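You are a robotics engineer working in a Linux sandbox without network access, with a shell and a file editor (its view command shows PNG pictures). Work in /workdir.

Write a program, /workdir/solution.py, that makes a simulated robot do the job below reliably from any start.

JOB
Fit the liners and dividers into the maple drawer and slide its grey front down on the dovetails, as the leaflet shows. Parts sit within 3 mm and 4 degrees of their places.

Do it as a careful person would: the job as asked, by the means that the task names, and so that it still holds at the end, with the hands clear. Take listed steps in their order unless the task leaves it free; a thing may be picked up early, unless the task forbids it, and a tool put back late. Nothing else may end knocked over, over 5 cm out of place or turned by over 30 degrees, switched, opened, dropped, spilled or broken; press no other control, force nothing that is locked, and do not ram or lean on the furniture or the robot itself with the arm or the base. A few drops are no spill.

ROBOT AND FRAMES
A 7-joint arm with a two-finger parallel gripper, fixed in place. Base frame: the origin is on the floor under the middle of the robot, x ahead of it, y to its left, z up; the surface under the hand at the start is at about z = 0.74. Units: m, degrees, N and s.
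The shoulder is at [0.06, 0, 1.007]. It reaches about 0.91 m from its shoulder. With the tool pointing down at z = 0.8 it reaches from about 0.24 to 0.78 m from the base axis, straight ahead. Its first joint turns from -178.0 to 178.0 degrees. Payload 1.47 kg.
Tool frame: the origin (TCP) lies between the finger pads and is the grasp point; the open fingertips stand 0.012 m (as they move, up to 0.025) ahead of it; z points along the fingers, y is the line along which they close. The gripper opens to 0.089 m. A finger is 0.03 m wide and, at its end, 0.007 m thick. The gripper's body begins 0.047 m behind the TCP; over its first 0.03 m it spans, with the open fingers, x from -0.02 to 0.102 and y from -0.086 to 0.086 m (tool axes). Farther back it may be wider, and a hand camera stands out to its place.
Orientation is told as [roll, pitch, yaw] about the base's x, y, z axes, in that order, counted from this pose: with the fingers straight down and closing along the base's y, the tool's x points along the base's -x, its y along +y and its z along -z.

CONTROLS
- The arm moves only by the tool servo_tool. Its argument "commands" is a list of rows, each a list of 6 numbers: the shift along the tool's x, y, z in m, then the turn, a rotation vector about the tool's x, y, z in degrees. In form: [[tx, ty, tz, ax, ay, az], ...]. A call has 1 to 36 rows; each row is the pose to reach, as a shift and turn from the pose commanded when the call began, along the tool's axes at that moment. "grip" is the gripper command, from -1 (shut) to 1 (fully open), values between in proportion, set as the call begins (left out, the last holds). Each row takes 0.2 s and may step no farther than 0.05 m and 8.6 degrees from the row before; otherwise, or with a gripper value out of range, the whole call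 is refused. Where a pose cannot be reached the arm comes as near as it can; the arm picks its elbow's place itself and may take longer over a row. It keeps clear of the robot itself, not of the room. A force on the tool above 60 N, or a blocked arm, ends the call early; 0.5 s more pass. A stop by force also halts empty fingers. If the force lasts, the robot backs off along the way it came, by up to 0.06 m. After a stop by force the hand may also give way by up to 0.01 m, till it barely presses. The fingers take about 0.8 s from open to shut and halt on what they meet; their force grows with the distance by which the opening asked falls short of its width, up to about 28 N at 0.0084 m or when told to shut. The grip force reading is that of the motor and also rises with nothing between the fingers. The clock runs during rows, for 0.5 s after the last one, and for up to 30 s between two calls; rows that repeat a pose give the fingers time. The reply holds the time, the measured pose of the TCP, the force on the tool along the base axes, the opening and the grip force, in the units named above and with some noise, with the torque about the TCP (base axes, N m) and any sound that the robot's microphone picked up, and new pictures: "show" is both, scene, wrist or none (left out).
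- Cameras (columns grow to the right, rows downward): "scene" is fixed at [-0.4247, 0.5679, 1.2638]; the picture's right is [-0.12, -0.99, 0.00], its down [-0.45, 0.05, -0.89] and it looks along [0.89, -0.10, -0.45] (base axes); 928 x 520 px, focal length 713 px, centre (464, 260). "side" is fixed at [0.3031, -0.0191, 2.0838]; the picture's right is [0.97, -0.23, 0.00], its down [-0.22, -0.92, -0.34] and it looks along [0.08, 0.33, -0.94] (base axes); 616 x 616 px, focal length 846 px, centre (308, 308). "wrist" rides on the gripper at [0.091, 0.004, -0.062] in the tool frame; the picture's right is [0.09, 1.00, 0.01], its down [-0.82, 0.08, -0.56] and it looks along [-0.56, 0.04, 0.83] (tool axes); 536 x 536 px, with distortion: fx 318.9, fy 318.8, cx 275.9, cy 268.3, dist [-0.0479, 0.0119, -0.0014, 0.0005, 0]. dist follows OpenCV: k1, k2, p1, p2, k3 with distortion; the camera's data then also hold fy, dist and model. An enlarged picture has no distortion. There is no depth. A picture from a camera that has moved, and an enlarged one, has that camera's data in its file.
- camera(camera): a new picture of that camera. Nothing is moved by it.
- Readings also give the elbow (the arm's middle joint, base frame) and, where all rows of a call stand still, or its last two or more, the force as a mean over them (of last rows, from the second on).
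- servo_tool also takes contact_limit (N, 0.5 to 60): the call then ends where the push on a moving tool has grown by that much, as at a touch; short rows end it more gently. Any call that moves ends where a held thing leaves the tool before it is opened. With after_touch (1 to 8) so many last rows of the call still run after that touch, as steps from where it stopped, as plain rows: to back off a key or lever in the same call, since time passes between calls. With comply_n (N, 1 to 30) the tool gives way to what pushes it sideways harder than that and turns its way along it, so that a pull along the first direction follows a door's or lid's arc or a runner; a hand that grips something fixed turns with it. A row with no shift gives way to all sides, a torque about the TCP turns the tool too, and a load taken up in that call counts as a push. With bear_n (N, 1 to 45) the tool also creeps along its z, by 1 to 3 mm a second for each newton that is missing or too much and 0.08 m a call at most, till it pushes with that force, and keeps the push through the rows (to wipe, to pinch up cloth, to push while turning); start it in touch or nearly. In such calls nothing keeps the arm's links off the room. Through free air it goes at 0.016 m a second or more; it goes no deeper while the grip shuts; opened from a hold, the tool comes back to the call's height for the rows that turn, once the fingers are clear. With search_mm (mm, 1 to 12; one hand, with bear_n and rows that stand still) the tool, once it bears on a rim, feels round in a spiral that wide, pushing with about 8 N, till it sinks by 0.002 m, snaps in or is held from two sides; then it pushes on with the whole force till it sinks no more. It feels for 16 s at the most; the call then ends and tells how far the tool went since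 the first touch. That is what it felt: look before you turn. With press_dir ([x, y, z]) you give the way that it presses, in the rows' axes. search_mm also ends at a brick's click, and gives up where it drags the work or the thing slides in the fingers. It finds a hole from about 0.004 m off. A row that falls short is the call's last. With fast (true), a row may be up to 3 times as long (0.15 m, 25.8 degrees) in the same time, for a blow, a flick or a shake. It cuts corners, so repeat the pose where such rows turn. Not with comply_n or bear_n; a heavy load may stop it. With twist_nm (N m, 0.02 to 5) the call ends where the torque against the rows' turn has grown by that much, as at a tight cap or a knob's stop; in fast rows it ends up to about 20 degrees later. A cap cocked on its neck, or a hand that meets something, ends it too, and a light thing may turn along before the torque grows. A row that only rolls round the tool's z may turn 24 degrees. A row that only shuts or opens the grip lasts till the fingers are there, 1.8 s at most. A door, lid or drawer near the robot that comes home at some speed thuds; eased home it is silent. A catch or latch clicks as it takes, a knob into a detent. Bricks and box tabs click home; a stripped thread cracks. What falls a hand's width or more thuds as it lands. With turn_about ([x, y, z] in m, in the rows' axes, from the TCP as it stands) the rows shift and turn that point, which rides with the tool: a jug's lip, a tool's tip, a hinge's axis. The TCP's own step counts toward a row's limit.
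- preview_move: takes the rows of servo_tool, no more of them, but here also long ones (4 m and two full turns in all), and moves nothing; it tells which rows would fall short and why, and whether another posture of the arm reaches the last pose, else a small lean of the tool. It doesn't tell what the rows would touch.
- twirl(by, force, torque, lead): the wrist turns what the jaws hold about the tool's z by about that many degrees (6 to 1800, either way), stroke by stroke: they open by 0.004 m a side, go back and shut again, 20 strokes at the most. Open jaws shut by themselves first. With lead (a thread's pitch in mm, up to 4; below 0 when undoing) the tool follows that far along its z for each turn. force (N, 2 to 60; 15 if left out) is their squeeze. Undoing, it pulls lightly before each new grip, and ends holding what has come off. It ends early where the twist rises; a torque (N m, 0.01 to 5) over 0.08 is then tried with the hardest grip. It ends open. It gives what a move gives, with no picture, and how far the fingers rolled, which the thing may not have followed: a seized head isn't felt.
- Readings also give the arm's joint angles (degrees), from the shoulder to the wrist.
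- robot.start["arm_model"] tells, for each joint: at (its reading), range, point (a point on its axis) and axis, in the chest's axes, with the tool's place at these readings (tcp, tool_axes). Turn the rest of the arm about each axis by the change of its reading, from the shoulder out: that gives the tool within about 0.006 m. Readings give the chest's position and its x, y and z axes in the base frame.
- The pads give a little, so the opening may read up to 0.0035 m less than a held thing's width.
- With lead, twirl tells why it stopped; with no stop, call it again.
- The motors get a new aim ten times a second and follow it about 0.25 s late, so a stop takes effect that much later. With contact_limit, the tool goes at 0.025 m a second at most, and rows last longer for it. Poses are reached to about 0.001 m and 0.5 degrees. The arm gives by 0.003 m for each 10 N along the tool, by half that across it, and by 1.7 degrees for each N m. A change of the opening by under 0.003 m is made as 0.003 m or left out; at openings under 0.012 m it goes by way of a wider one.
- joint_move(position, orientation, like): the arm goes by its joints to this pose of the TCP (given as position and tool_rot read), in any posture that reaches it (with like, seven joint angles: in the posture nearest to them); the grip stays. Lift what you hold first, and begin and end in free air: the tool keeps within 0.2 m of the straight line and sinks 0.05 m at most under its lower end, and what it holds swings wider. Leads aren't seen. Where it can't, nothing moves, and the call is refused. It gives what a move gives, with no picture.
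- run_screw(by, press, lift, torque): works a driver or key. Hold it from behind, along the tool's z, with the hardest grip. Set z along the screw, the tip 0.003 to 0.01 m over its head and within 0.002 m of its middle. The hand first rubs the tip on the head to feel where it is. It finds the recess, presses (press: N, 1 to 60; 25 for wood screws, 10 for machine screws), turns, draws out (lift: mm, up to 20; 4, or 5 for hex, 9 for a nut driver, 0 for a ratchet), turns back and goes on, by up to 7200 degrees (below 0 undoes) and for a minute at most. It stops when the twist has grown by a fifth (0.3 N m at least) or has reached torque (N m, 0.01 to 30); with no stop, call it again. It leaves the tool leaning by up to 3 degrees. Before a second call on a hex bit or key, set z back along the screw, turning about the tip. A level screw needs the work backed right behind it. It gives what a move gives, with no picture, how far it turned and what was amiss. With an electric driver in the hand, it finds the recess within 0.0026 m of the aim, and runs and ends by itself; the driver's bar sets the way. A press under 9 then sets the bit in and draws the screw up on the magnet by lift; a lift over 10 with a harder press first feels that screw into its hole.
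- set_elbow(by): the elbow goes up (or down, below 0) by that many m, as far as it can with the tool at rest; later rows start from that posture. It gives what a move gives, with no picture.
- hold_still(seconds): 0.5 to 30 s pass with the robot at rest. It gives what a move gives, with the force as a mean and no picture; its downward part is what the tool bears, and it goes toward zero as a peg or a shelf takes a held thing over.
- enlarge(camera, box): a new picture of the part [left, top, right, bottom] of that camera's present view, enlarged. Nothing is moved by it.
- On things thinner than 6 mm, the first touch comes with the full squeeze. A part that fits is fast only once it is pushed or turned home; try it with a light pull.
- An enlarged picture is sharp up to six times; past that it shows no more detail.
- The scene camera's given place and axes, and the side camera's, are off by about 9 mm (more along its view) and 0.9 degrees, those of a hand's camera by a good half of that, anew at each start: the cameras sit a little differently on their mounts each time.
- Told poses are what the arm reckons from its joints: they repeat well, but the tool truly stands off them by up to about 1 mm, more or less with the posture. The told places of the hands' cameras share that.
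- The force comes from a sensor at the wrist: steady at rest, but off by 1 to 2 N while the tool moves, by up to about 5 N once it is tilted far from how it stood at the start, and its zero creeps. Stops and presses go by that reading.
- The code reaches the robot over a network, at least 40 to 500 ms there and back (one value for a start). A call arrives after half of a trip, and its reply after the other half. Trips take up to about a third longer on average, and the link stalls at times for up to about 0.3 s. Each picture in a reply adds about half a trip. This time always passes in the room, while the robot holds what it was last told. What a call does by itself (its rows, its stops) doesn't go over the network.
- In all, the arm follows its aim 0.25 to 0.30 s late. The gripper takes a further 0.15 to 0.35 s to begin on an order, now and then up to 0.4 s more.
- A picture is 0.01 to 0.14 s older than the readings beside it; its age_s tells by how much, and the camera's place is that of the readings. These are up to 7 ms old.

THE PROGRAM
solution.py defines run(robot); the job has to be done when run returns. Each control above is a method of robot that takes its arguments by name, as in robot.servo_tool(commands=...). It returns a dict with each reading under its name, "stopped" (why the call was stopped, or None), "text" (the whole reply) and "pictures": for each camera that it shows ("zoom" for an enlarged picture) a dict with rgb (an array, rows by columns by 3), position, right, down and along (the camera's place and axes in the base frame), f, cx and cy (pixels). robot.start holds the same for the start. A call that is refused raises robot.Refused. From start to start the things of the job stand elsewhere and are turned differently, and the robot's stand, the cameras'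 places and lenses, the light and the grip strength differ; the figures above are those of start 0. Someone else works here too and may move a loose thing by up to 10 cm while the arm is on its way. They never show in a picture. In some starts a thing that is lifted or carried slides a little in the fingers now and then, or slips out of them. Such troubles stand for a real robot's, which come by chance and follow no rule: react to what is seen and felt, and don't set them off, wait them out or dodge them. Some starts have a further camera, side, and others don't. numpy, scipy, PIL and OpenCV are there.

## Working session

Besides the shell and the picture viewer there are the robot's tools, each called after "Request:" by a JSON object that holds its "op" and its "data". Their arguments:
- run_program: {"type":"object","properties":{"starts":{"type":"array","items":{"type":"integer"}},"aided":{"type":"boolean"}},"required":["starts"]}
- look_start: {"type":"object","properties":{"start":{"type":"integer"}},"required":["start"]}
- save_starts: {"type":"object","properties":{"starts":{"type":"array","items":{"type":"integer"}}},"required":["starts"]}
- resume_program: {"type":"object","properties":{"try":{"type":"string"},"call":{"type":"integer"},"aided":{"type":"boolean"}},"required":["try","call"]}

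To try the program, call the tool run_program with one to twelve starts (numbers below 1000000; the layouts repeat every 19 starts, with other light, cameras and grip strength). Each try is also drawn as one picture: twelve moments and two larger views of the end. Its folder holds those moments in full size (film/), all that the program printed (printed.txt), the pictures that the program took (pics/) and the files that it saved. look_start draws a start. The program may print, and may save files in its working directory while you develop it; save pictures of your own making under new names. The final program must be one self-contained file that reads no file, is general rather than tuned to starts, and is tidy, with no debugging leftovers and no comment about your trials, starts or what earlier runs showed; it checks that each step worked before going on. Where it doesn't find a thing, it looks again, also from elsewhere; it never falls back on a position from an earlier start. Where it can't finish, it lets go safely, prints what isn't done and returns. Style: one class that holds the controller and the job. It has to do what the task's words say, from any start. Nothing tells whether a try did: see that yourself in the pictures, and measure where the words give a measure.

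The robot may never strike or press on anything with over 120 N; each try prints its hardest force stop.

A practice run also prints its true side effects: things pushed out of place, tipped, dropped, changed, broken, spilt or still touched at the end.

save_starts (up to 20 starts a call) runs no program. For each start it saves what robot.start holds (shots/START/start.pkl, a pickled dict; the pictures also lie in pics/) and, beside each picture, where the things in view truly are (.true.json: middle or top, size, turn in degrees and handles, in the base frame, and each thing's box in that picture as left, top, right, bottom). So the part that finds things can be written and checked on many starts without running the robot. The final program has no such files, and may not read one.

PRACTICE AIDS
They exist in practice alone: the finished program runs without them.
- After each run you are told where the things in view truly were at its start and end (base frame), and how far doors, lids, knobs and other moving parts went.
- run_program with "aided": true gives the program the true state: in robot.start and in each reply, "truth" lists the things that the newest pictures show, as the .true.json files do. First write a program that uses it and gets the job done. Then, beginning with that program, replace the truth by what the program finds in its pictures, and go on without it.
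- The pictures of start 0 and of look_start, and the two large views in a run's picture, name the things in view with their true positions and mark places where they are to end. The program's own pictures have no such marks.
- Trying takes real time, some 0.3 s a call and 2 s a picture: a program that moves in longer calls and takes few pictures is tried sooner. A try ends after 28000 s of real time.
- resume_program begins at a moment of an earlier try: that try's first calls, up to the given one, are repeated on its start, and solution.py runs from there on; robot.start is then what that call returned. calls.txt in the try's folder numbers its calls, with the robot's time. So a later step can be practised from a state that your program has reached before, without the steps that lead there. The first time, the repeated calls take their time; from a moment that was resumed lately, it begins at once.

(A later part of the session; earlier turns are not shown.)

Request:
{"op": "run_program", "data": {"starts": [13,16,3,4,0,5,6,7,8,9,12,18], "aided": true}}

```text
start 13: the program ran to its end; ended at 1039 s after 486 calls; force stops 0; side effects: w drawer front is still touched; picture: runs/012_start13/film.png
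truly, at the start (base frame, m): open drawer shell middle [0.386, 0.232, 0.766], turned -143.0 degrees; grey drawer front middle [0.264, 0.55, 0.792], turned -149.0 degrees; side liner middle [0.576, 0.015, 0.765], turned -149.0 degrees; end liner middle [0.348, 0.395, 0.765], turned 31.0 degrees; side liner middle [0.536, 0.081, 0.765], turned 31.0 degrees; end liner middle [0.308, 0.461, 0.765], turned -149.0 degrees; long divider middle [0.328, 0.428, 0.765], turned 31.0 degrees; long divider middle [0.596, -0.018, 0.765], turned 31.0 degrees; long divider middle [0.556, 0.048, 0.765], turned -149.0 degrees; cross divider middle [0.285, 0.494, 0.765], turned -149.0 degrees; short divider middle [0.515, -0.123, 0.765], turned 31.0 degrees; short divider middle [0.586, -0.081, 0.765], turned 31.0 degrees; short divider middle [0.656, -0.038, 0.765], turned 31.0 degrees; short divider middle [0.727, 0.004, 0.765], turned 31.0 degrees; drawer leaflet middle [0.613, 0.411, 0.868], turned -55.0 degrees
truly, at the end (base frame, m): open drawer shell middle [0.386, 0.232, 0.766], turned -143.0 degrees; grey drawer front middle [0.283, 0.35, 0.891], turned 167.0 degrees; side liner middle [0.48, 0.297, 0.769], turned 127.0 degrees; end liner middle [0.452, 0.146, 0.769], turned 37.0 degrees; side liner middle [0.298, 0.159, 0.769], turned -53.0 degrees; end liner middle [0.327, 0.311, 0.769], turned -143.0 degrees; long divider middle [0.434, 0.263, 0.769], turned -53.0 degrees; long divider middle [0.389, 0.229, 0.769], turned -53.0 degrees; long divider middle [0.344, 0.195, 0.769], turned -53.0 degrees; cross divider middle [0.419, 0.189, 0.769], turned -143.0 degrees; short divider middle [0.291, 0.217, 0.769], turned 39.0 degrees; short divider middle [0.367, 0.212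, 0.769], turned 38.0 degrees; short divider middle [0.382, 0.286, 0.769], turned 37.0 degrees; short divider middle [0.457, 0.28, 0.769], turned 37.0 degrees; drawer leaflet middle [0.613, 0.411, 0.868], turned -55.0 degrees

start 16: the program ran to its end; ended at 736 s after 342 calls; force stops 0; side effects: none; picture: runs/012_start16/film.png
truly, at the start (base frame, m): open drawer shell middle [0.42, -0.03, 0.768], turned 171.0 degrees; grey drawer front middle [0.532, 0.336, 0.794], turned 167.0 degrees; side liner middle [0.408, -0.191, 0.767], turned -13.0 degrees; end liner middle [0.507, 0.196, 0.767], turned 167.0 degrees; side liner middle [0.398, -0.23, 0.767], turned -13.0 degrees; end liner middle [0.38, -0.307, 0.767], turned 167.0 degrees; long divider middle [0.509, 0.238, 0.767], turned -13.0 degrees; long divider middle [0.49, 0.161, 0.767], turned 167.0 degrees; long divider middle [0.389, -0.268, 0.767], turned -13.0 degrees; cross divider middle [0.518, 0.276, 0.767], turned 167.0 degrees; short divider middle [0.246, -0.326, 0.767], turned -13.0 degrees; short divider middle [0.328, -0.346, 0.767], turned -13.0 degrees; short divider middle [0.41, -0.365, 0.767], turned -13.0 degrees; short divider middle [0.492, -0.384, 0.767], turned -13.0 degrees; drawer leaflet middle [0.701, -0.051, 0.869], turned -103.0 degrees
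truly, at the end (base frame, m): open drawer shell middle [0.418, -0.03, 0.768], turned 171.0 degrees; grey drawer front middle [0.532, 0.336, 0.794], turned 167.0 degrees; side liner middle [0.533, -0.053, 0.771], turned 81.0 degrees; end liner middle [0.401, -0.139, 0.771], turned -9.0 degrees; side liner middle [0.302, -0.016, 0.771], turned -99.0 degrees; end liner middle [0.434, 0.071, 0.771], turned 171.0 degrees; long divider middle [0.36, -0.025, 0.771], turned -99.0 degrees; long divider middle [0.475, -0.043, 0.771], turned -99.0 degrees; long divider middle [0.418, -0.034, 0.771], turned -99.0 degrees; cross divider middle [0.409, -0.085, 0.771], turned 171.0 degrees; short divider middle [0.246, -0.326, 0.767], turned -13.0 degrees; short divider middle [0.328, -0.346, 0.767], turned -13.0 degrees; short divider middle [0.413, -0.314, 0.747], turned -107.0 degrees; short divider middle [0.505, -0.048, 0.771], turned -10.0 degrees; black lead plug middle [0.339, -0.479, 0.742], turned -109.0 degrees; drawer leaflet middle [0.701, -0.051, 0.869], turned -103.0 degrees

start 3: the program ran to its end; ended at 927 s after 438 calls; force stops 0; side effects: w short2 is still touched; picture: runs/012_start3/film.png
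truly, at the start (base frame, m): open drawer shell middle [0.411, 0.283, 0.767], turned 99.0 degrees; grey drawer front middle [0.36, 0.619, 0.792], turned -165.0 degrees; side liner middle [0.376, 0.562, 0.766], turned 15.0 degrees; end liner middle [0.53, -0.015, 0.766], turned -165.0 degrees; side liner middle [0.386, 0.525, 0.766], turned -165.0 degrees; end liner middle [0.5, 0.096, 0.766], turned -165.0 degrees; long divider middle [0.405, 0.451, 0.766], turned -165.0 degrees; long divider middle [0.395, 0.488, 0.766], turned -165.0 degrees; long divider middle [0.51, 0.059, 0.766], turned 15.0 degrees; cross divider middle [0.52, 0.022, 0.766], turned -165.0 degrees; short divider middle [0.425, -0.093, 0.766], turned 15.0 degrees; short divider middle [0.503, -0.072, 0.766], turned 15.0 degrees; short divider middle [0.582, -0.051, 0.766], turned 15.0 degrees; short divider middle [0.656, -0.031, 0.766], turned 17.0 degrees; black lead middle [0.478, -0.207, 0.738]; black lead plug middle [0.593, -0.21, 0.742], turned -102.0 degrees
truly, at the end (base frame, m): open drawer shell middle [0.411, 0.282, 0.767], turned 99.0 degrees; grey drawer front middle [0.36, 0.619, 0.792], turned -165.0 degrees; side liner middle [0.39, 0.393, 0.769], turned -171.0 degrees; end liner middle [0.305, 0.266, 0.769], turned -81.0 degrees; side liner middle [0.425, 0.169, 0.769], turned 9.0 degrees; end liner middle [0.508, 0.297, 0.769], turned 99.0 degrees; long divider middle [0.416, 0.226, 0.769], turned -171.0 degrees; long divider middle [0.407, 0.282, 0.769], turned -171.0 degrees; long divider middle [0.399, 0.338, 0.769], turned -171.0 degrees; cross divider middle [0.358, 0.274, 0.769], turned -81.0 degrees; short divider middle [0.425, -0.093, 0.766], turned 15.0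 degrees; short divider middle [0.503, -0.072, 0.766], turned 15.0 degrees; short divider middle [0.458, 0.28, 0.82], turned 100.0 degrees; short divider middle [0.421, 0.199, 0.769], turned 98.0 degrees; drawer leaflet middle [0.703, 0.412, 0.868], turned -76.0 degrees

start 4: the program ran to its end; ended at 762 s after 368 calls; force stops 0; side effects: w short1 is still touched; picture: runs/012_start4/film.png
truly, at the start (base frame, m): open drawer shell middle [0.357, 0.48, 0.774], turned -29.0 degrees; grey drawer front middle [0.081, 0.7, 0.8], turned -123.0 degrees; side liner middle [0.222, 0.598, 0.773], turned 56.0 degrees; end liner middle [0.158, 0.641, 0.773], turned 56.0 degrees; side liner middle [0.19, 0.62, 0.773], turned 56.0 degrees; end liner middle [0.126, 0.662, 0.773], turned 56.0 degrees; long divider middle [0.528, 0.395, 0.773], turned 56.0 degrees; long divider middle [0.56, 0.374, 0.773], turned 56.0 degrees; long divider middle [0.592, 0.353, 0.773], turned 56.0 degrees; cross divider middle [0.624, 0.331, 0.773], turned 56.0 degrees; short divider middle [0.596, 0.204, 0.773], turned 56.0 degrees; short divider middle [0.641, 0.272, 0.773], turned 56.0 degrees; short divider middle [0.686, 0.339, 0.773], turned 56.0 degrees; short divider middle [0.731, 0.407, 0.773], turned 56.0 degrees
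truly, at the end (base frame, m): open drawer shell middle [0.358, 0.481, 0.774], turned -29.0 degrees; grey drawer front middle [0.081, 0.7, 0.8], turned -123.0 degrees; side liner middle [0.459, 0.43, 0.777], turned 61.0 degrees; end liner middle [0.311, 0.394, 0.777], turned -29.0 degrees; side liner middle [0.261, 0.539, 0.777], turned -119.0 degrees; end liner middle [0.409, 0.574, 0.777], turned 151.0 degrees; long divider middle [0.311, 0.512, 0.777], turned 61.0 degrees; long divider middle [0.361, 0.484, 0.777], turned 61.0 degrees; long divider middle [0.41, 0.457, 0.777], turned 61.0 degrees; cross divider middle [0.384, 0.528, 0.777], turned -29.0 degrees; short divider middle [0.596, 0.204, 0.773], turned 56.0 degrees; short divider middle [0.267, 0.532, 0.833], turned 154.0 degrees; short divider middle [0.686, 0.339, 0.773], turned 56.0 degrees; short divider middle [0.731, 0.407, 0.773], turned 56.0 degrees; drawer leaflet middle [0.585, 0.682, 0.876], turned -30.0 degrees

start 0: the program ran to its end; ended at 952 s after 421 calls; force stops 0; side effects: none; picture: runs/012_start0/film.png
truly, at the start (base frame, m): open drawer shell middle [0.403, 0.441, 0.772], turned -40.0 degrees; grey drawer front middle [0.19, 0.721, 0.798], turned -139.0 degrees; side liner middle [0.595, 0.251, 0.771], turned -139.0 degrees; end liner middle [0.255, 0.645, 0.771], turned 41.0 degrees; side liner middle [0.307, 0.585, 0.771], turned -139.0 degrees; end liner middle [0.577, 0.29, 0.771], turned -139.0 degrees; long divider middle [0.543, 0.311, 0.771], turned 41.0 degrees; long divider middle [0.229, 0.675, 0.771], turned -139.0 degrees; long divider middle [0.621, 0.221, 0.771], turned -139.0 degrees; cross divider middle [0.281, 0.615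, 0.771], turned -139.0 degrees; short divider middle [0.558, 0.101, 0.771], turned 41.0 degrees; short divider middle [0.616, 0.152, 0.771], turned 38.0 degrees; short divider middle [0.685, 0.211, 0.771], turned 41.0 degrees; short divider middle [0.749, 0.266, 0.771], turned 41.0 degrees; drawer leaflet middle [0.631, 0.621, 0.873], turned -45.0 degrees; black lead plug middle [0.724, 0.08, 0.746], turned -66.0 degrees
truly, at the end (base frame, m): open drawer shell middle [0.402, 0.441, 0.772], turned -40.0 degrees; grey drawer front middle [0.311, 0.332, 0.792], turned -40.0 degrees; side liner middle [0.315, 0.519, 0.775], turned -130.0 degrees; end liner middle [0.473, 0.526, 0.775], turned 140.0 degrees; side liner middle [0.495, 0.371, 0.775], turned 50.0 degrees; end liner middle [0.337, 0.364, 0.775], turned -40.0 degrees; long divider middle [0.359, 0.482, 0.775], turned 50.0 degrees; long divider middle [0.45, 0.408, 0.775], turned 50.0 degrees; long divider middle [0.405, 0.445, 0.775], turned 50.0 degrees; cross divider middle [0.438, 0.484, 0.775], turned -39.0 degrees; short divider middle [0.428, 0.427, 0.775], turned -39.0 degrees; short divider middle [0.349, 0.425, 0.775], turned 142.0 degrees; short divider middle [0.337, 0.501, 0.775], turned 140.0 degrees; short divider middle [0.44, 0.35, 0.775], turned -40.0 degrees; drawer leaflet middle [0.631, 0.621, 0.873], turned -45.0 degrees

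start 5: the program ran to its end; ended at 877 s after 404 calls; force stops 0; side effects: w short1 is still touched; picture: runs/012_start5/film.png
truly, at the start (base frame, m): open drawer shell middle [0.416, 0.03, 0.773], turned -84.0 degrees; grey drawer front middle [0.413, 0.393, 0.797], turned -172.0 degrees; side liner middle [0.436, 0.225, 0.772], turned 8.0 degrees; end liner middle [0.426, 0.299, 0.772], turned 8.0 degrees; side liner middle [0.431, 0.262, 0.772], turned 8.0 degrees; end liner middle [0.421, 0.336, 0.772], turned 8.0 degrees; long divider middle [0.485, -0.143, 0.772], turned 8.0 degrees; long divider middle [0.49, -0.18, 0.772], turned 8.0 degrees; long divider middle [0.495, -0.217, 0.772], turned 8.0 degrees; cross divider middle [0.5, -0.254, 0.772], turned 8.0 degrees; short divider middle [0.389, -0.316, 0.772], turned 8.0 degrees; short divider middle [0.468, -0.305, 0.772], turned 8.0 degrees; short divider middle [0.546, -0.295, 0.772], turned 8.0 degrees; short divider middle [0.618, -0.285, 0.772], turned 7.0 degrees; drawer leaflet middle [0.704, 0.107, 0.875], turned -79.0 degrees
truly, at the end (base frame, m): open drawer shell middle [0.414, 0.029, 0.773], turned -84.0 degrees; grey drawer front middle [0.413, 0.393, 0.797], turned -172.0 degrees; side liner middle [0.43, -0.079, 0.775], turned 6.0 degrees; end liner middle [0.32, 0.019, 0.775], turned -84.0 degrees; side liner middle [0.407, 0.138, 0.775], turned -174.0 degrees; end liner middle [0.517, 0.04, 0.775], turned 96.0 degrees; long divider middle [0.413, 0.084, 0.775], turned 6.0 degrees; long divider middle [0.419, 0.029, 0.775], turned 6.0 degrees; long divider middle [0.424, -0.025, 0.775], turned 6.0 degrees; cross divider middle [0.467, 0.034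, 0.775], turned -84.0 degrees; short divider middle [0.389, -0.316, 0.772], turned 8.0 degrees; short divider middle [0.423, -0.016, 0.824], turned -84.0 degrees; short divider middle [0.368, 0.051, 0.775], turned 96.0 degrees; short divider middle [0.41, 0.111, 0.775], turned 97.0 degrees; drawer leaflet middle [0.704, 0.107, 0.875], turned -79.0 degrees

start 6: the program ran to its end; ended at 157 s after 63 calls; force stops 0; side effects: none; picture: runs/012_start6/film.png
truly, at the start (base frame, m): open drawer shell middle [0.412, -0.026, 0.771], turned 174.0 degrees; grey drawer front middle [0.504, 0.334, 0.796], turned 169.0 degrees; side liner middle [0.469, 0.161, 0.77], turned -11.0 degrees; end liner middle [0.492, 0.275, 0.77], turned -11.0 degrees; side liner middle [0.484, 0.237, 0.77], turned 169.0 degrees; end liner middle [0.374, -0.311, 0.77], turned -11.0 degrees; long divider middle [0.397, -0.197, 0.77], turned -11.0 degrees; long divider middle [0.389, -0.235, 0.77], turned -11.0 degrees; long divider middle [0.382, -0.273, 0.77], turned -11.0 degrees; cross divider middle [0.477, 0.199, 0.77], turned 169.0 degrees; short divider middle [0.244, -0.334, 0.77], turned -11.0 degrees; short divider middle [0.324, -0.35, 0.77], turned -11.0 degrees; short divider middle [0.405, -0.367, 0.77], turned -11.0 degrees; short divider middle [0.497, -0.385, 0.77], turned -13.0 degrees; black lead plug middle [0.325, -0.417, 0.745], turned -79.0 degrees; black lead plug middle [0.337, -0.507, 0.745], turned -99.0 degrees
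truly, at the end (base frame, m): open drawer shell middle [0.412, -0.026, 0.771], turned 174.0 degrees; grey drawer front middle [0.504, 0.334, 0.796], turned 169.0 degrees; side liner middle [0.507, -0.04, 0.773], turned 84.0 degrees; end liner middle [0.492, 0.275, 0.77], turned -11.0 degrees; side liner middle [0.484, 0.237, 0.77], turned 169.0 degrees; end liner middle [0.374, -0.311, 0.77], turned -11.0 degrees; long divider middle [0.397, -0.197, 0.77], turned -11.0 degrees; long divider middle [0.389, -0.235, 0.77], turned -11.0 degrees; long divider middle [0.382, -0.273, 0.77], turned -11.0 degrees; cross divider middle [0.477, 0.199, 0.77], turned 169.0 degrees; short divider middle [0.244, -0.334, 0.77], turned -11.0 degrees; short divider middle [0.324, -0.35, 0.77], turned -11.0 degrees; short divider middle [0.405, -0.367, 0.77], turned -11.0 degrees; short divider middle [0.497, -0.385, 0.77], turned -13.0 degrees; drawer leaflet middle [0.679, -0.031, 0.872], turned -102.0 degrees; black lead plug middle [0.325, -0.417, 0.745], turned -79.0 degrees

start 7: the program ran to its end; ended at 1066 s after 479 calls; force stops 0; side effects: none; picture: runs/012_start7/film.png
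truly, at the start (base frame, m): open drawer shell middle [0.484, 0.008, 0.779], turned -111.0 degrees; grey drawer front middle [0.538, 0.369, 0.805], turned 171.0 degrees; side liner middle [0.51, 0.198, 0.778], turned -9.0 degrees; end liner middle [0.523, 0.274, 0.778], turned -9.0 degrees; side liner middle [0.516, 0.236, 0.778], turned -9.0 degrees; end liner middle [0.529, 0.311, 0.778], turned -9.0 degrees; long divider middle [0.451, -0.165, 0.778], turned -9.0 degrees; long divider middle [0.445, -0.202, 0.778], turned -9.0 degrees; long divider middle [0.439, -0.24, 0.778], turned -9.0 degrees; cross divider middle [0.433, -0.278, 0.778], turned -9.0 degrees; short divider middle [0.305, -0.305, 0.778], turned -9.0 degrees; short divider middle [0.385, -0.318, 0.778], turned -9.0 degrees; short divider middle [0.465, -0.331, 0.778], turned -9.0 degrees; short divider middle [0.539, -0.344, 0.778], turned -10.0 degrees; black lead middle [0.315, -0.459, 0.751]; black lead plug middle [0.43, -0.438, 0.755], turned -94.0 degrees
truly, at the end (base frame, m): open drawer shell middle [0.485, 0.006, 0.779], turned -111.0 degrees; grey drawer front middle [0.357, 0.056, 0.799], turned -112.0 degrees; side liner middle [0.449, -0.1, 0.782], turned -21.0 degrees; end liner middle [0.394, 0.042, 0.782], turned -111.0 degrees; side liner middle [0.53, 0.109, 0.782], turned 159.0 degrees; end liner middle [0.584, -0.032, 0.782], turned 69.0 degrees; long divider middle [0.51, 0.057, 0.782], turned -21.0 degrees; long divider middle [0.49, 0.004, 0.782], turned -21.0 degrees; long divider middle [0.469, -0.048, 0.782], turned -22.0 degrees; cross divider middle [0.536, -0.014, 0.782], turned 69.0 degrees; short divider middle [0.413, -0.055, 0.782], turned 69.0 degrees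; short divider middle [0.48, -0.022, 0.782], turned 68.0 degrees; short divider middle [0.454, 0.049, 0.782], turned 69.0 degrees; short divider middle [0.52, 0.083, 0.782], turned 69.0 degrees; drawer leaflet middle [0.732, -0.153, 0.881], turned -97.0 degrees; black lead plug middle [0.43, -0.438, 0.755], turned -94.0 degrees

start 8: the program ran to its end; ended at 1294 s after 613 calls; force stops 0; side effects: none; picture: runs/012_start8/film.png
truly, at the start (base frame, m): open drawer shell middle [0.339, 0.402, 0.778], turned 50.0 degrees; grey drawer front middle [0.181, 0.737, 0.798], turned 38.0 degrees; side liner middle [0.235, 0.539, 0.778], turned 38.0 degrees; end liner middle [0.188, 0.599, 0.778], turned 38.0 degrees; side liner middle [0.165, 0.629, 0.778], turned 38.0 degrees; end liner middle [0.212, 0.569, 0.778], turned 38.0 degrees; long divider middle [0.461, 0.248, 0.778], turned 38.0 degrees; long divider middle [0.485, 0.218, 0.778], turned 38.0 degrees; long divider middle [0.508, 0.188, 0.778], turned 38.0 degrees; cross divider middle [0.531, 0.158, 0.778], turned 38.0 degrees; short divider middle [0.465, 0.047, 0.778], turned 38.0 degrees; short divider middle [0.529, 0.096, 0.778], turned 38.0 degrees; short divider middle [0.599, 0.151, 0.778], turned 38.0 degrees; short divider middle [0.656, 0.195, 0.778], turned 38.0 degrees; drawer leaflet middle [0.541, 0.592, 0.881], turned -54.0 degrees
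truly, at the end (base frame, m): open drawer shell middle [0.339, 0.402, 0.778], turned 50.0 degrees; grey drawer front middle [0.443, 0.316, 0.798], turned 50.0 degrees; side liner middle [0.264, 0.32, 0.781], turned -40.0 degrees; end liner middle [0.258, 0.47, 0.781], turned -130.0 degrees; side liner middle [0.407, 0.491, 0.781], turned 140.0 degrees; end liner middle [0.413, 0.34, 0.781], turned 50.0 degrees; long divider middle [0.3, 0.362, 0.781], turned 140.0 degrees; long divider middle [0.335, 0.406, 0.781], turned 140.0 degrees; long divider middle [0.371, 0.449, 0.781], turned 140.0 degrees; cross divider middle [0.298, 0.437, 0.781], turned 50.0 degrees; short divider middle [0.427, 0.438, 0.781], turned 51.0 degrees; short divider middle [0.353, 0.427, 0.781], turned 50.0 degrees; short divider middle [0.355, 0.352, 0.781], turned 51.0 degrees; short divider middle [0.282, 0.341, 0.781], turned 50.0 degrees; drawer leaflet middle [0.618, 0.518, 0.881], turned -56.0 degrees

start 9: the program ran to its end; ended at 1214 s after 589 calls; force stops 0; side effects: w short0 is still touched; picture: runs/012_start9/film.png
truly, at the start (base frame, m): open drawer shell middle [0.453, 0.035, 0.767], turned 87.0 degrees; grey drawer front middle [0.474, 0.384, 0.793], turned -180.0 degrees; side liner middle [0.474, 0.324, 0.766], turned 0.0 degrees; end liner middle [0.475, -0.157, 0.766], turned 0.0 degrees; side liner middle [0.474, 0.245, 0.766], turned 0.0 degrees; end liner middle [0.476, -0.276, 0.766], turned -180.0 degrees; long divider middle [0.474, 0.205, 0.766], turned 0.0 degrees; long divider middle [0.476, -0.197, 0.766], turned 0.0 degrees; long divider middle [0.474, 0.284, 0.766], turned 0.0 degrees; cross divider middle [0.476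, -0.236, 0.766], turned -180.0 degrees; short divider middle [0.351, -0.325, 0.766], turned 0.0 degrees; short divider middle [0.435, -0.325, 0.766], turned 0.0 degrees; short divider middle [0.518, -0.325, 0.766], turned 0.0 degrees; short divider middle [0.602, -0.325, 0.766], turned 0.0 degrees; black lead plug middle [0.456, -0.44, 0.741], turned -61.0 degrees; black lead middle [0.389, -0.533, 0.738]
truly, at the end (base frame, m): open drawer shell middle [0.453, 0.035, 0.767], turned 87.0 degrees; grey drawer front middle [0.474, 0.384, 0.793], turned -180.0 degrees; side liner middle [0.455, 0.151, 0.77], turned 177.0 degrees; end liner middle [0.554, 0.028, 0.77], turned 87.0 degrees; side liner middle [0.442, -0.081, 0.77], turned -3.0 degrees; end liner middle [0.343, 0.041, 0.77], turned -93.0 degrees; long divider middle [0.449, 0.035, 0.77], turned 177.0 degrees; long divider middle [0.451, 0.093, 0.77], turned 177.0 degrees; long divider middle [0.446, -0.023, 0.77], turned 177.0 degrees; cross divider middle [0.397, 0.038, 0.77], turned -93.0 degrees; short divider middle [0.501, 0.121, 0.818], turned 83.0 degrees; short divider middle [0.45, 0.064, 0.77], turned 88.0 degrees; short divider middle [0.499, 0.003, 0.77], turned 87.0 degrees; short divider middle [0.444, -0.053, 0.77], turned -94.0 degrees; drawer leaflet middle [0.734, -0.036, 0.868], turned -84.0 degrees

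start 12: the program ran to its end; ended at 1074 s after 529 calls; force stops 0; side effects: w short3 is still touched; picture: runs/012_start12/film.png
truly, at the start (base frame, m): open drawer shell middle [0.399, 0.118, 0.766], turned -77.0 degrees; grey drawer front middle [0.33, 0.482, 0.793], turned -166.0 degrees; side liner middle [0.374, 0.307, 0.765], turned 14.0 degrees; end liner middle [0.364, 0.346, 0.765], turned -166.0 degrees; side liner middle [0.355, 0.384, 0.765], turned -166.0 degrees; end liner middle [0.345, 0.423, 0.765], turned 14.0 degrees; long divider middle [0.463, -0.043, 0.765], turned 14.0 degrees; long divider middle [0.473, -0.081, 0.765], turned 14.0 degrees; long divider middle [0.482, -0.12, 0.765], turned 14.0 degrees; cross divider middle [0.492, -0.158, 0.765], turned 14.0 degrees; short divider middle [0.382, -0.238, 0.765], turned 14.0 degrees; short divider middle [0.464, -0.217, 0.765], turned 14.0 degrees; short divider middle [0.546, -0.196, 0.765], turned 14.0 degrees; short divider middle [0.628, -0.175, 0.765], turned 14.0 degrees; drawer leaflet middle [0.69, 0.129, 0.867], turned -81.0 degrees
truly, at the end (base frame, m): open drawer shell middle [0.4, 0.119, 0.766], turned -77.0 degrees; grey drawer front middle [0.33, 0.482, 0.793], turned -166.0 degrees; side liner middle [0.43, 0.006, 0.769], turned 13.0 degrees; end liner middle [0.3, 0.096, 0.769], turned -77.0 degrees; side liner middle [0.378, 0.235, 0.769], turned -167.0 degrees; end liner middle [0.508, 0.144, 0.769], turned 103.0 degrees; long divider middle [0.392, 0.178, 0.769], turned 13.0 degrees; long divider middle [0.404, 0.12, 0.769], turned 13.0 degrees; long divider middle [0.417, 0.063, 0.769], turned 13.0 degrees; cross divider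 middle [0.455, 0.132, 0.769], turned 103.0 degrees; short divider middle [0.382, -0.238, 0.765], turned 14.0 degrees; short divider middle [0.464, -0.217, 0.765], turned 14.0 degrees; short divider middle [0.546, -0.196, 0.765], turned 14.0 degrees; short divider middle [0.385, 0.207, 0.816], turned 104.0 degrees; drawer leaflet middle [0.69, 0.129, 0.867], turned -81.0 degrees

start 18: the program ran to its end; ended at 1014 s after 457 calls; force stops 0; side effects: none; picture: runs/012_start18/film.png
truly, at the start (base frame, m): open drawer shell middle [0.409, -0.061, 0.775], turned 172.0 degrees; grey drawer front middle [0.511, 0.291, 0.8], turned 168.0 degrees; side liner middle [0.476, 0.12, 0.774], turned -12.0 degrees; end liner middle [0.491, 0.195, 0.774], turned -12.0 degrees; side liner middle [0.483, 0.158, 0.774], turned -12.0 degrees; end liner middle [0.386, -0.314, 0.774], turned 168.0 degrees; long divider middle [0.401, -0.239, 0.774], turned -12.0 degrees; long divider middle [0.394, -0.277, 0.774], turned -12.0 degrees; long divider middle [0.499, 0.233, 0.774], turned 168.0 degrees; cross divider middle [0.378, -0.352, 0.774], turned -12.0 degrees; short divider middle [0.249, -0.375, 0.774], turned -12.0 degrees; short divider middle [0.321, -0.39, 0.774], turned -11.0 degrees; short divider middle [0.409, -0.408, 0.774], turned -12.0 degrees; short divider middle [0.483, -0.423, 0.774], turned -14.0 degrees; drawer leaflet middle [0.7, -0.154, 0.877], turned -102.0 degrees
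truly, at the end (base frame, m): open drawer shell middle [0.408, -0.062, 0.775], turned 171.0 degrees; grey drawer front middle [0.429, 0.075, 0.795], turned 171.0 degrees; side liner middle [0.52, -0.083, 0.778], turned 81.0 degrees; end liner middle [0.392, -0.168, 0.778], turned -9.0 degrees; side liner middle [0.295, -0.049, 0.778], turned -99.0 degrees; end liner middle [0.423, 0.036, 0.778], turned 171.0 degrees; long divider middle [0.464, -0.075, 0.778], turned -99.0 degrees; long divider middle [0.408, -0.067, 0.778], turned -99.0 degrees; long divider middle [0.352, -0.058, 0.778], turned -99.0 degrees; cross divider middle [0.4, -0.116, 0.778], turned -9.0 degrees; short divider middle [0.332, -0.004, 0.778], turned -9.0 degrees; short divider middle [0.38, -0.062, 0.778], turned -10.0 degrees; short divider middle [0.443, -0.021, 0.778], turned -8.0 degrees; short divider middle [0.492, -0.078, 0.778], turned -9.0 degrees; drawer leaflet middle [0.7, -0.154, 0.877], turned -102.0 degrees; black lead plug middle [0.367, -0.503, 0.75], turned -86.0 degrees
```

```bash
cd /workdir; ls runs | tail -20; wc -l dev/p*.py; cat dev/p0_head.py dev/p1_motion.py
```

```text
010_start13
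010_start16
010_start2
010_start3
010_start4
011_start1
011_start11
011_start2
012_start0
012_start12
012_start13
012_start16
012_start18
012_start3
012_start4
012_start5
012_start6
012_start7
012_start8
012_start9
  182 dev/p0_head.py
  117 dev/p1_motion.py
  203 dev/p2_vision.py
  175 dev/p3_survey.py
  240 dev/p4_job.py
  917 total
"""Fits the liners and dividers into the drawer shell and slides its front on.

Lengths are in mm and angles in degrees.  A pose is a 4 x 4 matrix.  A part's frame lies in the
middle of its top edge, x along it and z up.  The shell's frame lies in the middle of its rim,
with y toward its back.  All of the kit shares one scale, which is measured.
"""
from itertools import product
from types import SimpleNamespace

import cv2
import numpy as np
from scipy.ndimage import gaussian_filter1d
from scipy.optimize import least_squares, linear_sum_assignment
from scipy.spatial.transform import Rotation
from scipy.special import expit

# The kit at scale 1.
SHELL_X, SHELL_Y, SHELL_HEIGHT, WALL = 129.85, 119.25, 61.5, 11.2
DOVETAIL, RACK = 8.7, 6.0
INNER_X, INNER_Y = SHELL_X - WALL, SHELL_Y - WALL
THICK, HEIGHT, SUNK = 9.5, 48.0, 3.5
GROOVE, GROOVE_DEPTH, ROW, LANE = 10.5, 3.0, 50.1, 56.85
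SIZES = {
    "side liner": (214.6, THICK, HEIGHT),
    "end liner": (216.2, THICK, HEIGHT),
    "long divider": (200.6, THICK, HEIGHT),
    "cross divider": (221.6, THICK, HEIGHT),
    "short divider": (52.0, THICK, HEIGHT),
    "front": (293.0, 18.0, 101.3),
}
HANDLE = (25.0, -30.5, -50.6)
BOARDS = 2 * ["side liner"] + 2 * ["end liner"] + 3 * ["long divider"] + ["cross divider"]

# The leaflet's steps: the kind of part, and its x, y and heading in the shell.
STEPS = (
    ("side liner", THICK / 2 - INNER_X, 0, -90), ("side liner", INNER_X - THICK / 2, 0, 90),
    ("end liner", 0, THICK / 2 - INNER_Y, 0), ("end liner", 0, INNER_Y - THICK / 2, 180),
    ("long divider", -LANE, 0, 90), ("long divider", 0, 0, 90), ("long divider", LANE, 0, 90),
    ("cross divider", 0, ROW, 0),
    ("short divider", -1.5 * LANE, 0, 0), ("short divider", -0.5 * LANE, -ROW, 0),
    ("short divider", 0.5 * LANE, 0, 0), ("short divider", 1.5 * LANE, -ROW, 0),
    ("front", 0, -SHELL_Y - 9.6, 0),
)

# The hand.
TOOL_DOWN = np.diag([-1.0, 1.0, -1.0, 1.0])
FINGERTIP, FULL_OPENING = 25.0, 88.7
# Half width, thickness, top and bottom of the boxes that enclose a finger.
FINGER_BOXES = ((16, 7, -17, 25), (9, 14, -17, 17), (15, 19, -50, -15), (9, 55, -50, -28))


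def shift(x=0.0, y=0.0, z=0.0):
    pose = np.eye(4)
    pose[:3, 3] = x, y, z
    return pose


def turn(x=0.0, y=0.0, z=0.0):
    pose = np.eye(4)
    pose[:3, :3] = cv2.Rodrigues(np.radians([x, y, z], dtype=float))[0]
    return pose


def twist(six):
    """The pose of a shift and a rotation vector."""
    return shift(*six[:3]) @ turn(*six[3:6])


def untwist(pose):
    return np.r_[pose[:3, 3], Rotation.from_matrix(pose[:3, :3]).as_rotvec(degrees=True)]


def inv(pose):
    return np.linalg.inv(pose)


def apply(pose, points):
    return np.asarray(points, float) @ pose[:3, :3].T + pose[:3, 3]


def heading(vector):
    return np.degrees(np.arctan2(vector[1], vector[0]))


def wrap(angle):
    return (angle + 180.0) % 360.0 - 180.0


def level(pose):
    """The same place and heading, without any lean."""
    return shift(*pose[:3, 3]) @ turn(z=heading(pose[:3, 0]))


def grip(opening):
    """The gripper command for an opening."""
    return float(2 * opening / FULL_OPENING - 1)


def sides(corners, z=0.0):
    """The edges of a polygon, as pairs of points.  Wood lies to the left of an edge."""
    points = np.c_[np.array(corners, float), np.full(len(corners), z)]
    return np.stack([points, np.roll(points, -1, axis=0)], axis=1)


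def rectangle(x, y):
    return [(-x, -y), (x, -y), (x, y), (-x, y)]


def lattice(x, y):
    """Points spread over a rectangle."""
    return np.array([(u * x, v * y, 0.0) for u in np.linspace(-1, 1, 7) for v in np.linspace(-1, 1, 7)])


def rim_edges():
    return np.concatenate([sides(rectangle(SHELL_X, SHELL_Y)),
                           sides(rectangle(INNER_X, INNER_Y)[::-1])])


def dovetail_edges():
    """The broad ends of the two dovetails."""
    y = -SHELL_Y - DOVETAIL
    return np.array([[(x - 5, y, 0), (x + 5, y, 0)] for x in (WALL / 2 - SHELL_X, SHELL_X - WALL / 2)])


def outline(kind):
    """The edges of a part's top.  A liner's grooves face +y; a long divider's notch is at +x."""
    x, y = SIZES[kind][0] / 2, SIZES[kind][1] / 2

    def grooves(places, face):
        floor = face - np.sign(face) * GROOVE_DEPTH
        return [(at + side * GROOVE / 2, depth) for at in places
                for side, depth in ((-1, face), (-1, floor), (1, floor), (1, face))]

    if kind == "long divider":
        near, far = ROW - GROOVE / 2, ROW + GROOVE / 2
        body = ([(-x, -y)] + grooves((-ROW, 0), -y) + [(near, -y), (near, y)]
                + grooves((-ROW, 0), y)[::-1] + [(-x, y)])
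        return np.concatenate([sides(body), sides([(far, -y), (x, -y), (x, y), (far, y)])])
    places = {"side liner": (-ROW, 0, ROW), "end liner": (-LANE, 0, LANE)}.get(kind, ())
    return sides([(-x, -y), (x, -y), (x, y)] + grooves(places, y)[::-1] + [(-x, y)])


def inner_lines(edges):
    """Lines on the plain wood beside the long edges."""
    along = edges[:, 1] - edges[:, 0]
    length = np.linalg.norm(along, axis=1, keepdims=True)
    inward, trim = np.cross([0, 0, THICK / 2], along / length), 3 * along / length
    return np.stack([edges[:, 0] + inward + trim, edges[:, 1] + inward - trim], axis=1)[length[:, 0] > 20]


def chop(edges, longest, margin):
    """Edges cut into short pieces that stay clear of the corners."""
    pieces = []
    for a, b in edges:
        length = np.linalg.norm(b - a)
        trim = min(margin / length, 0.25)
        stops = np.linspace(trim, 1 - trim, int(np.ceil(length / longest)) + 1)
        points = a + stops[:, None] * (b - a)
        pieces.append(np.stack([points[:-1], points[1:]], axis=1))
    return np.concatenate(pieces)


def pixels(shot, points):
    """Where points in the camera's frame lie in its picture."""
    depth = np.maximum(points[..., 2], 1e-3)
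    x, y = np.clip(points[..., 0] / depth, -2, 2), np.clip(points[..., 1] / depth, -2, 2)
    k1, k2, p1, p2, k3 = shot.dist
    r2 = np.minimum(x * x + y * y, 3.0)
    gain = 1 + r2 * (k1 + r2 * (k2 + r2 * k3))
    u = x * gain + 2 * p1 * x * y + p2 * (r2 + 2 * x * x)
    v = y * gain + p1 * (r2 + 2 * y * y) + 2 * p2 * x * y
    return np.stack([u, v], axis=-1) * shot.focal + shot.centre


def ray_hits(origin, rays, low, high, longest=np.inf):
    """Which rays pass through a box that lies along the axes."""
    rays = np.where(np.abs(rays) < 1e-9, 1e-9, rays)
    a, b = (np.asarray(low) - origin) / rays, (np.asarray(high) - origin) / rays
    enter, leave = np.minimum(a, b).max(axis=-1), np.maximum(a, b).min(axis=-1)
    return (enter < leave) & (leave > 0) & (enter < longest)


class DrawerFitter:
    """The controller and the job."""

    def __init__(self, robot):
        self.robot = robot
        self.arm = {key: np.array(value) for key, value in robot.start["arm_model"].items()}
        self.chest = np.eye(4)
        self.chest[:3, :3] = np.transpose(robot.start["chest axes"])
        self.chest[:3, 3] = 1000 * np.array(robot.start["chest position"])
        self.read(robot.start)
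        self.aim = self.tool
        self.lens = self.describe(robot.start["pictures"]["wrist"])
        self.mounts = [inv(self.tool) @ self.lens.told]
        self.mount = self.mounts[0]
        self.correction = np.eye(4)
        self.calibrated = False
        self.scale = 1.0
        self.shell = None
        self.held = None
        self.parts = []

    # Moving

    def read(self, reply):
        self.reply = reply
        self.tool = shift(*(1000 * np.array(reply["position"])))
        self.tool[:3, :3] = Rotation.from_euler("xyz", reply["tool_rot"], degrees=True).as_matrix()
        self.tool = self.tool @ TOOL_DOWN
        self.joints = np.array(reply["joint angles"])
        self.opening = 1000 * reply["opening"]
        self.wrench = np.r_[reply.get("mean force", reply["contact_force"]), reply["ft_torque"]]

    def forward(self, joints):
        """The tool's pose at these joint angles, and how it changes with each of them."""
        pose, points, axes = self.chest, [], []
        for point, axis, angle in zip(1000 * self.arm["point"], self.arm["axis"],
                                      joints - self.arm["at"]):
            points.append(apply(pose, point))
            axes.append(pose[:3, :3] @ axis)
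            pose = pose @ shift(*point) @ turn(*(axis * angle)) @ shift(*-point)
        tool = shift(*(1000 * self.arm["tcp"]))
        tool[:3, :3] = self.arm["tool_axes"].T
        pose = pose @ tool
        return pose, np.c_[np.radians(np.cross(axes, pose[:3, 3] - points)), axes].T

    def posture(self, pose):
        """Elbow-up joint angles for a pose, and how awkward they are (over 100: unusable)."""
        bearing = heading(apply(pose, [0, 0, -250]) - apply(self.chest, 1000 * self.arm["point"][0]))
        roll = wrap(bearing - heading(pose[:3, 1]) - 90)
        low, high = self.arm["range"][:, 0] + 3, self.arm["range"][:, 1] - 3
        joints, free = np.array([bearing, 10, 0, 100, 0, 70, roll]), [0, 1, 3, 4, 5, 6]
        for _ in range(25):
            reached, jacobian = self.forward(joints)
            miss = np.r_[pose[:3, 3] - reached[:3, 3], untwist(pose @ inv(reached))[3:]]
            if np.abs(miss).max() < 0.05:
                break
            step = np.linalg.lstsq(jacobian[:, free], miss, rcond=1e-3)[0]
            joints[free] += step * min(1.0, 25 / np.abs(step).max())
        joints[6] = wrap(joints[6])
        beyond = np.abs(joints - np.clip(joints, low, high)).max()
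        folded, stretched = max(0, joints[3] - 140), max(0, 45 - joints[3])
        awkward = (folded / 2.5) ** 2 + (stretched / 3) ** 2 + (abs(joints[6]) / 90) ** 4
        return joints, awkward + 200 * (beyond > 0) + 200 * (np.abs(miss).max() > 0.5)

    def rows(self, poses, rest=1, **options):
        """Servos through poses, and notes the commanded pose."""
        commands = [untwist(inv(self.aim) @ pose) * [0.001, 0.001, 0.001, 1, 1, 1] for pose in poses]
        commands = [row.tolist() for row in commands + commands[-1:] * rest]
        self.read(self.robot.servo_tool(commands=commands, **options))
        arrived = not self.reply["stopped"] and "out of reach" not in self.reply["text"]
        if arrived:
            self.aim = poses[-1]
        elif "row's line" in (self.reply["stopped"] or ""):
            line = [a @ twist(untwist(inv(a) @ b) * k / 20)
                    for a, b in zip([self.aim] + poses, poses) for k in range(21)]
            self.aim = min(line, key=lambda pose: np.linalg.norm((pose - self.tool)[:3, 3]))
        else:
            self.aim = self.tool
        return arrived

    def move(self, *poses, step=30.0, **options):
        """Goes in straight lines through poses, by at most step in a row."""
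        path = [self.aim]
        for pose in poses:
            begin = path[-1]
            six = untwist(inv(begin) @ pose)
            count = int(max(np.linalg.norm(six[:3]) / step, np.linalg.norm(six[3:]) / 7) + 0.999)
            path += [begin @ twist(six * k / count) for k in range(1, count + 1)]
        return all(self.rows(path[k:k + 30], **options) for k in range(1, len(path), 30))

    def swing(self, pose):
        """Goes through free air by the joints, into the elbow-up posture."""
        angles = Rotation.from_matrix((pose @ TOOL_DOWN)[:3, :3]).as_euler("xyz", degrees=True)
        try:
            self.read(self.robot.joint_move(position=(pose[:3, 3] / 1000).tolist(),
                                            orientation=angles.tolist(),
                                            like=self.posture(pose)[0].tolist()))
        except self.robot.Refused:
            return False
        self.aim = self.tool if self.reply["stopped"] else pose
        return not self.reply["stopped"]

        self.rows([self.aim], grip=grip(opening))

    def easiest(self, poses):
        """Of several tool poses, the one that the arm takes most easily from where it is."""
        def effort(pose):
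            joints, awkward = self.posture(pose)
            return awkward + np.abs(joints - self.joints).max() / 60
        return min(poses, key=effort)

    def viewpoint(self, place, bearing, lean=0.0):
        """The tool pose with the camera at a place, standing out toward a bearing."""
        pose = turn(z=bearing + 180) @ TOOL_DOWN @ turn(y=lean)
        return shift(*(place - apply(pose, self.mount[:3, 3]))) @ pose
```

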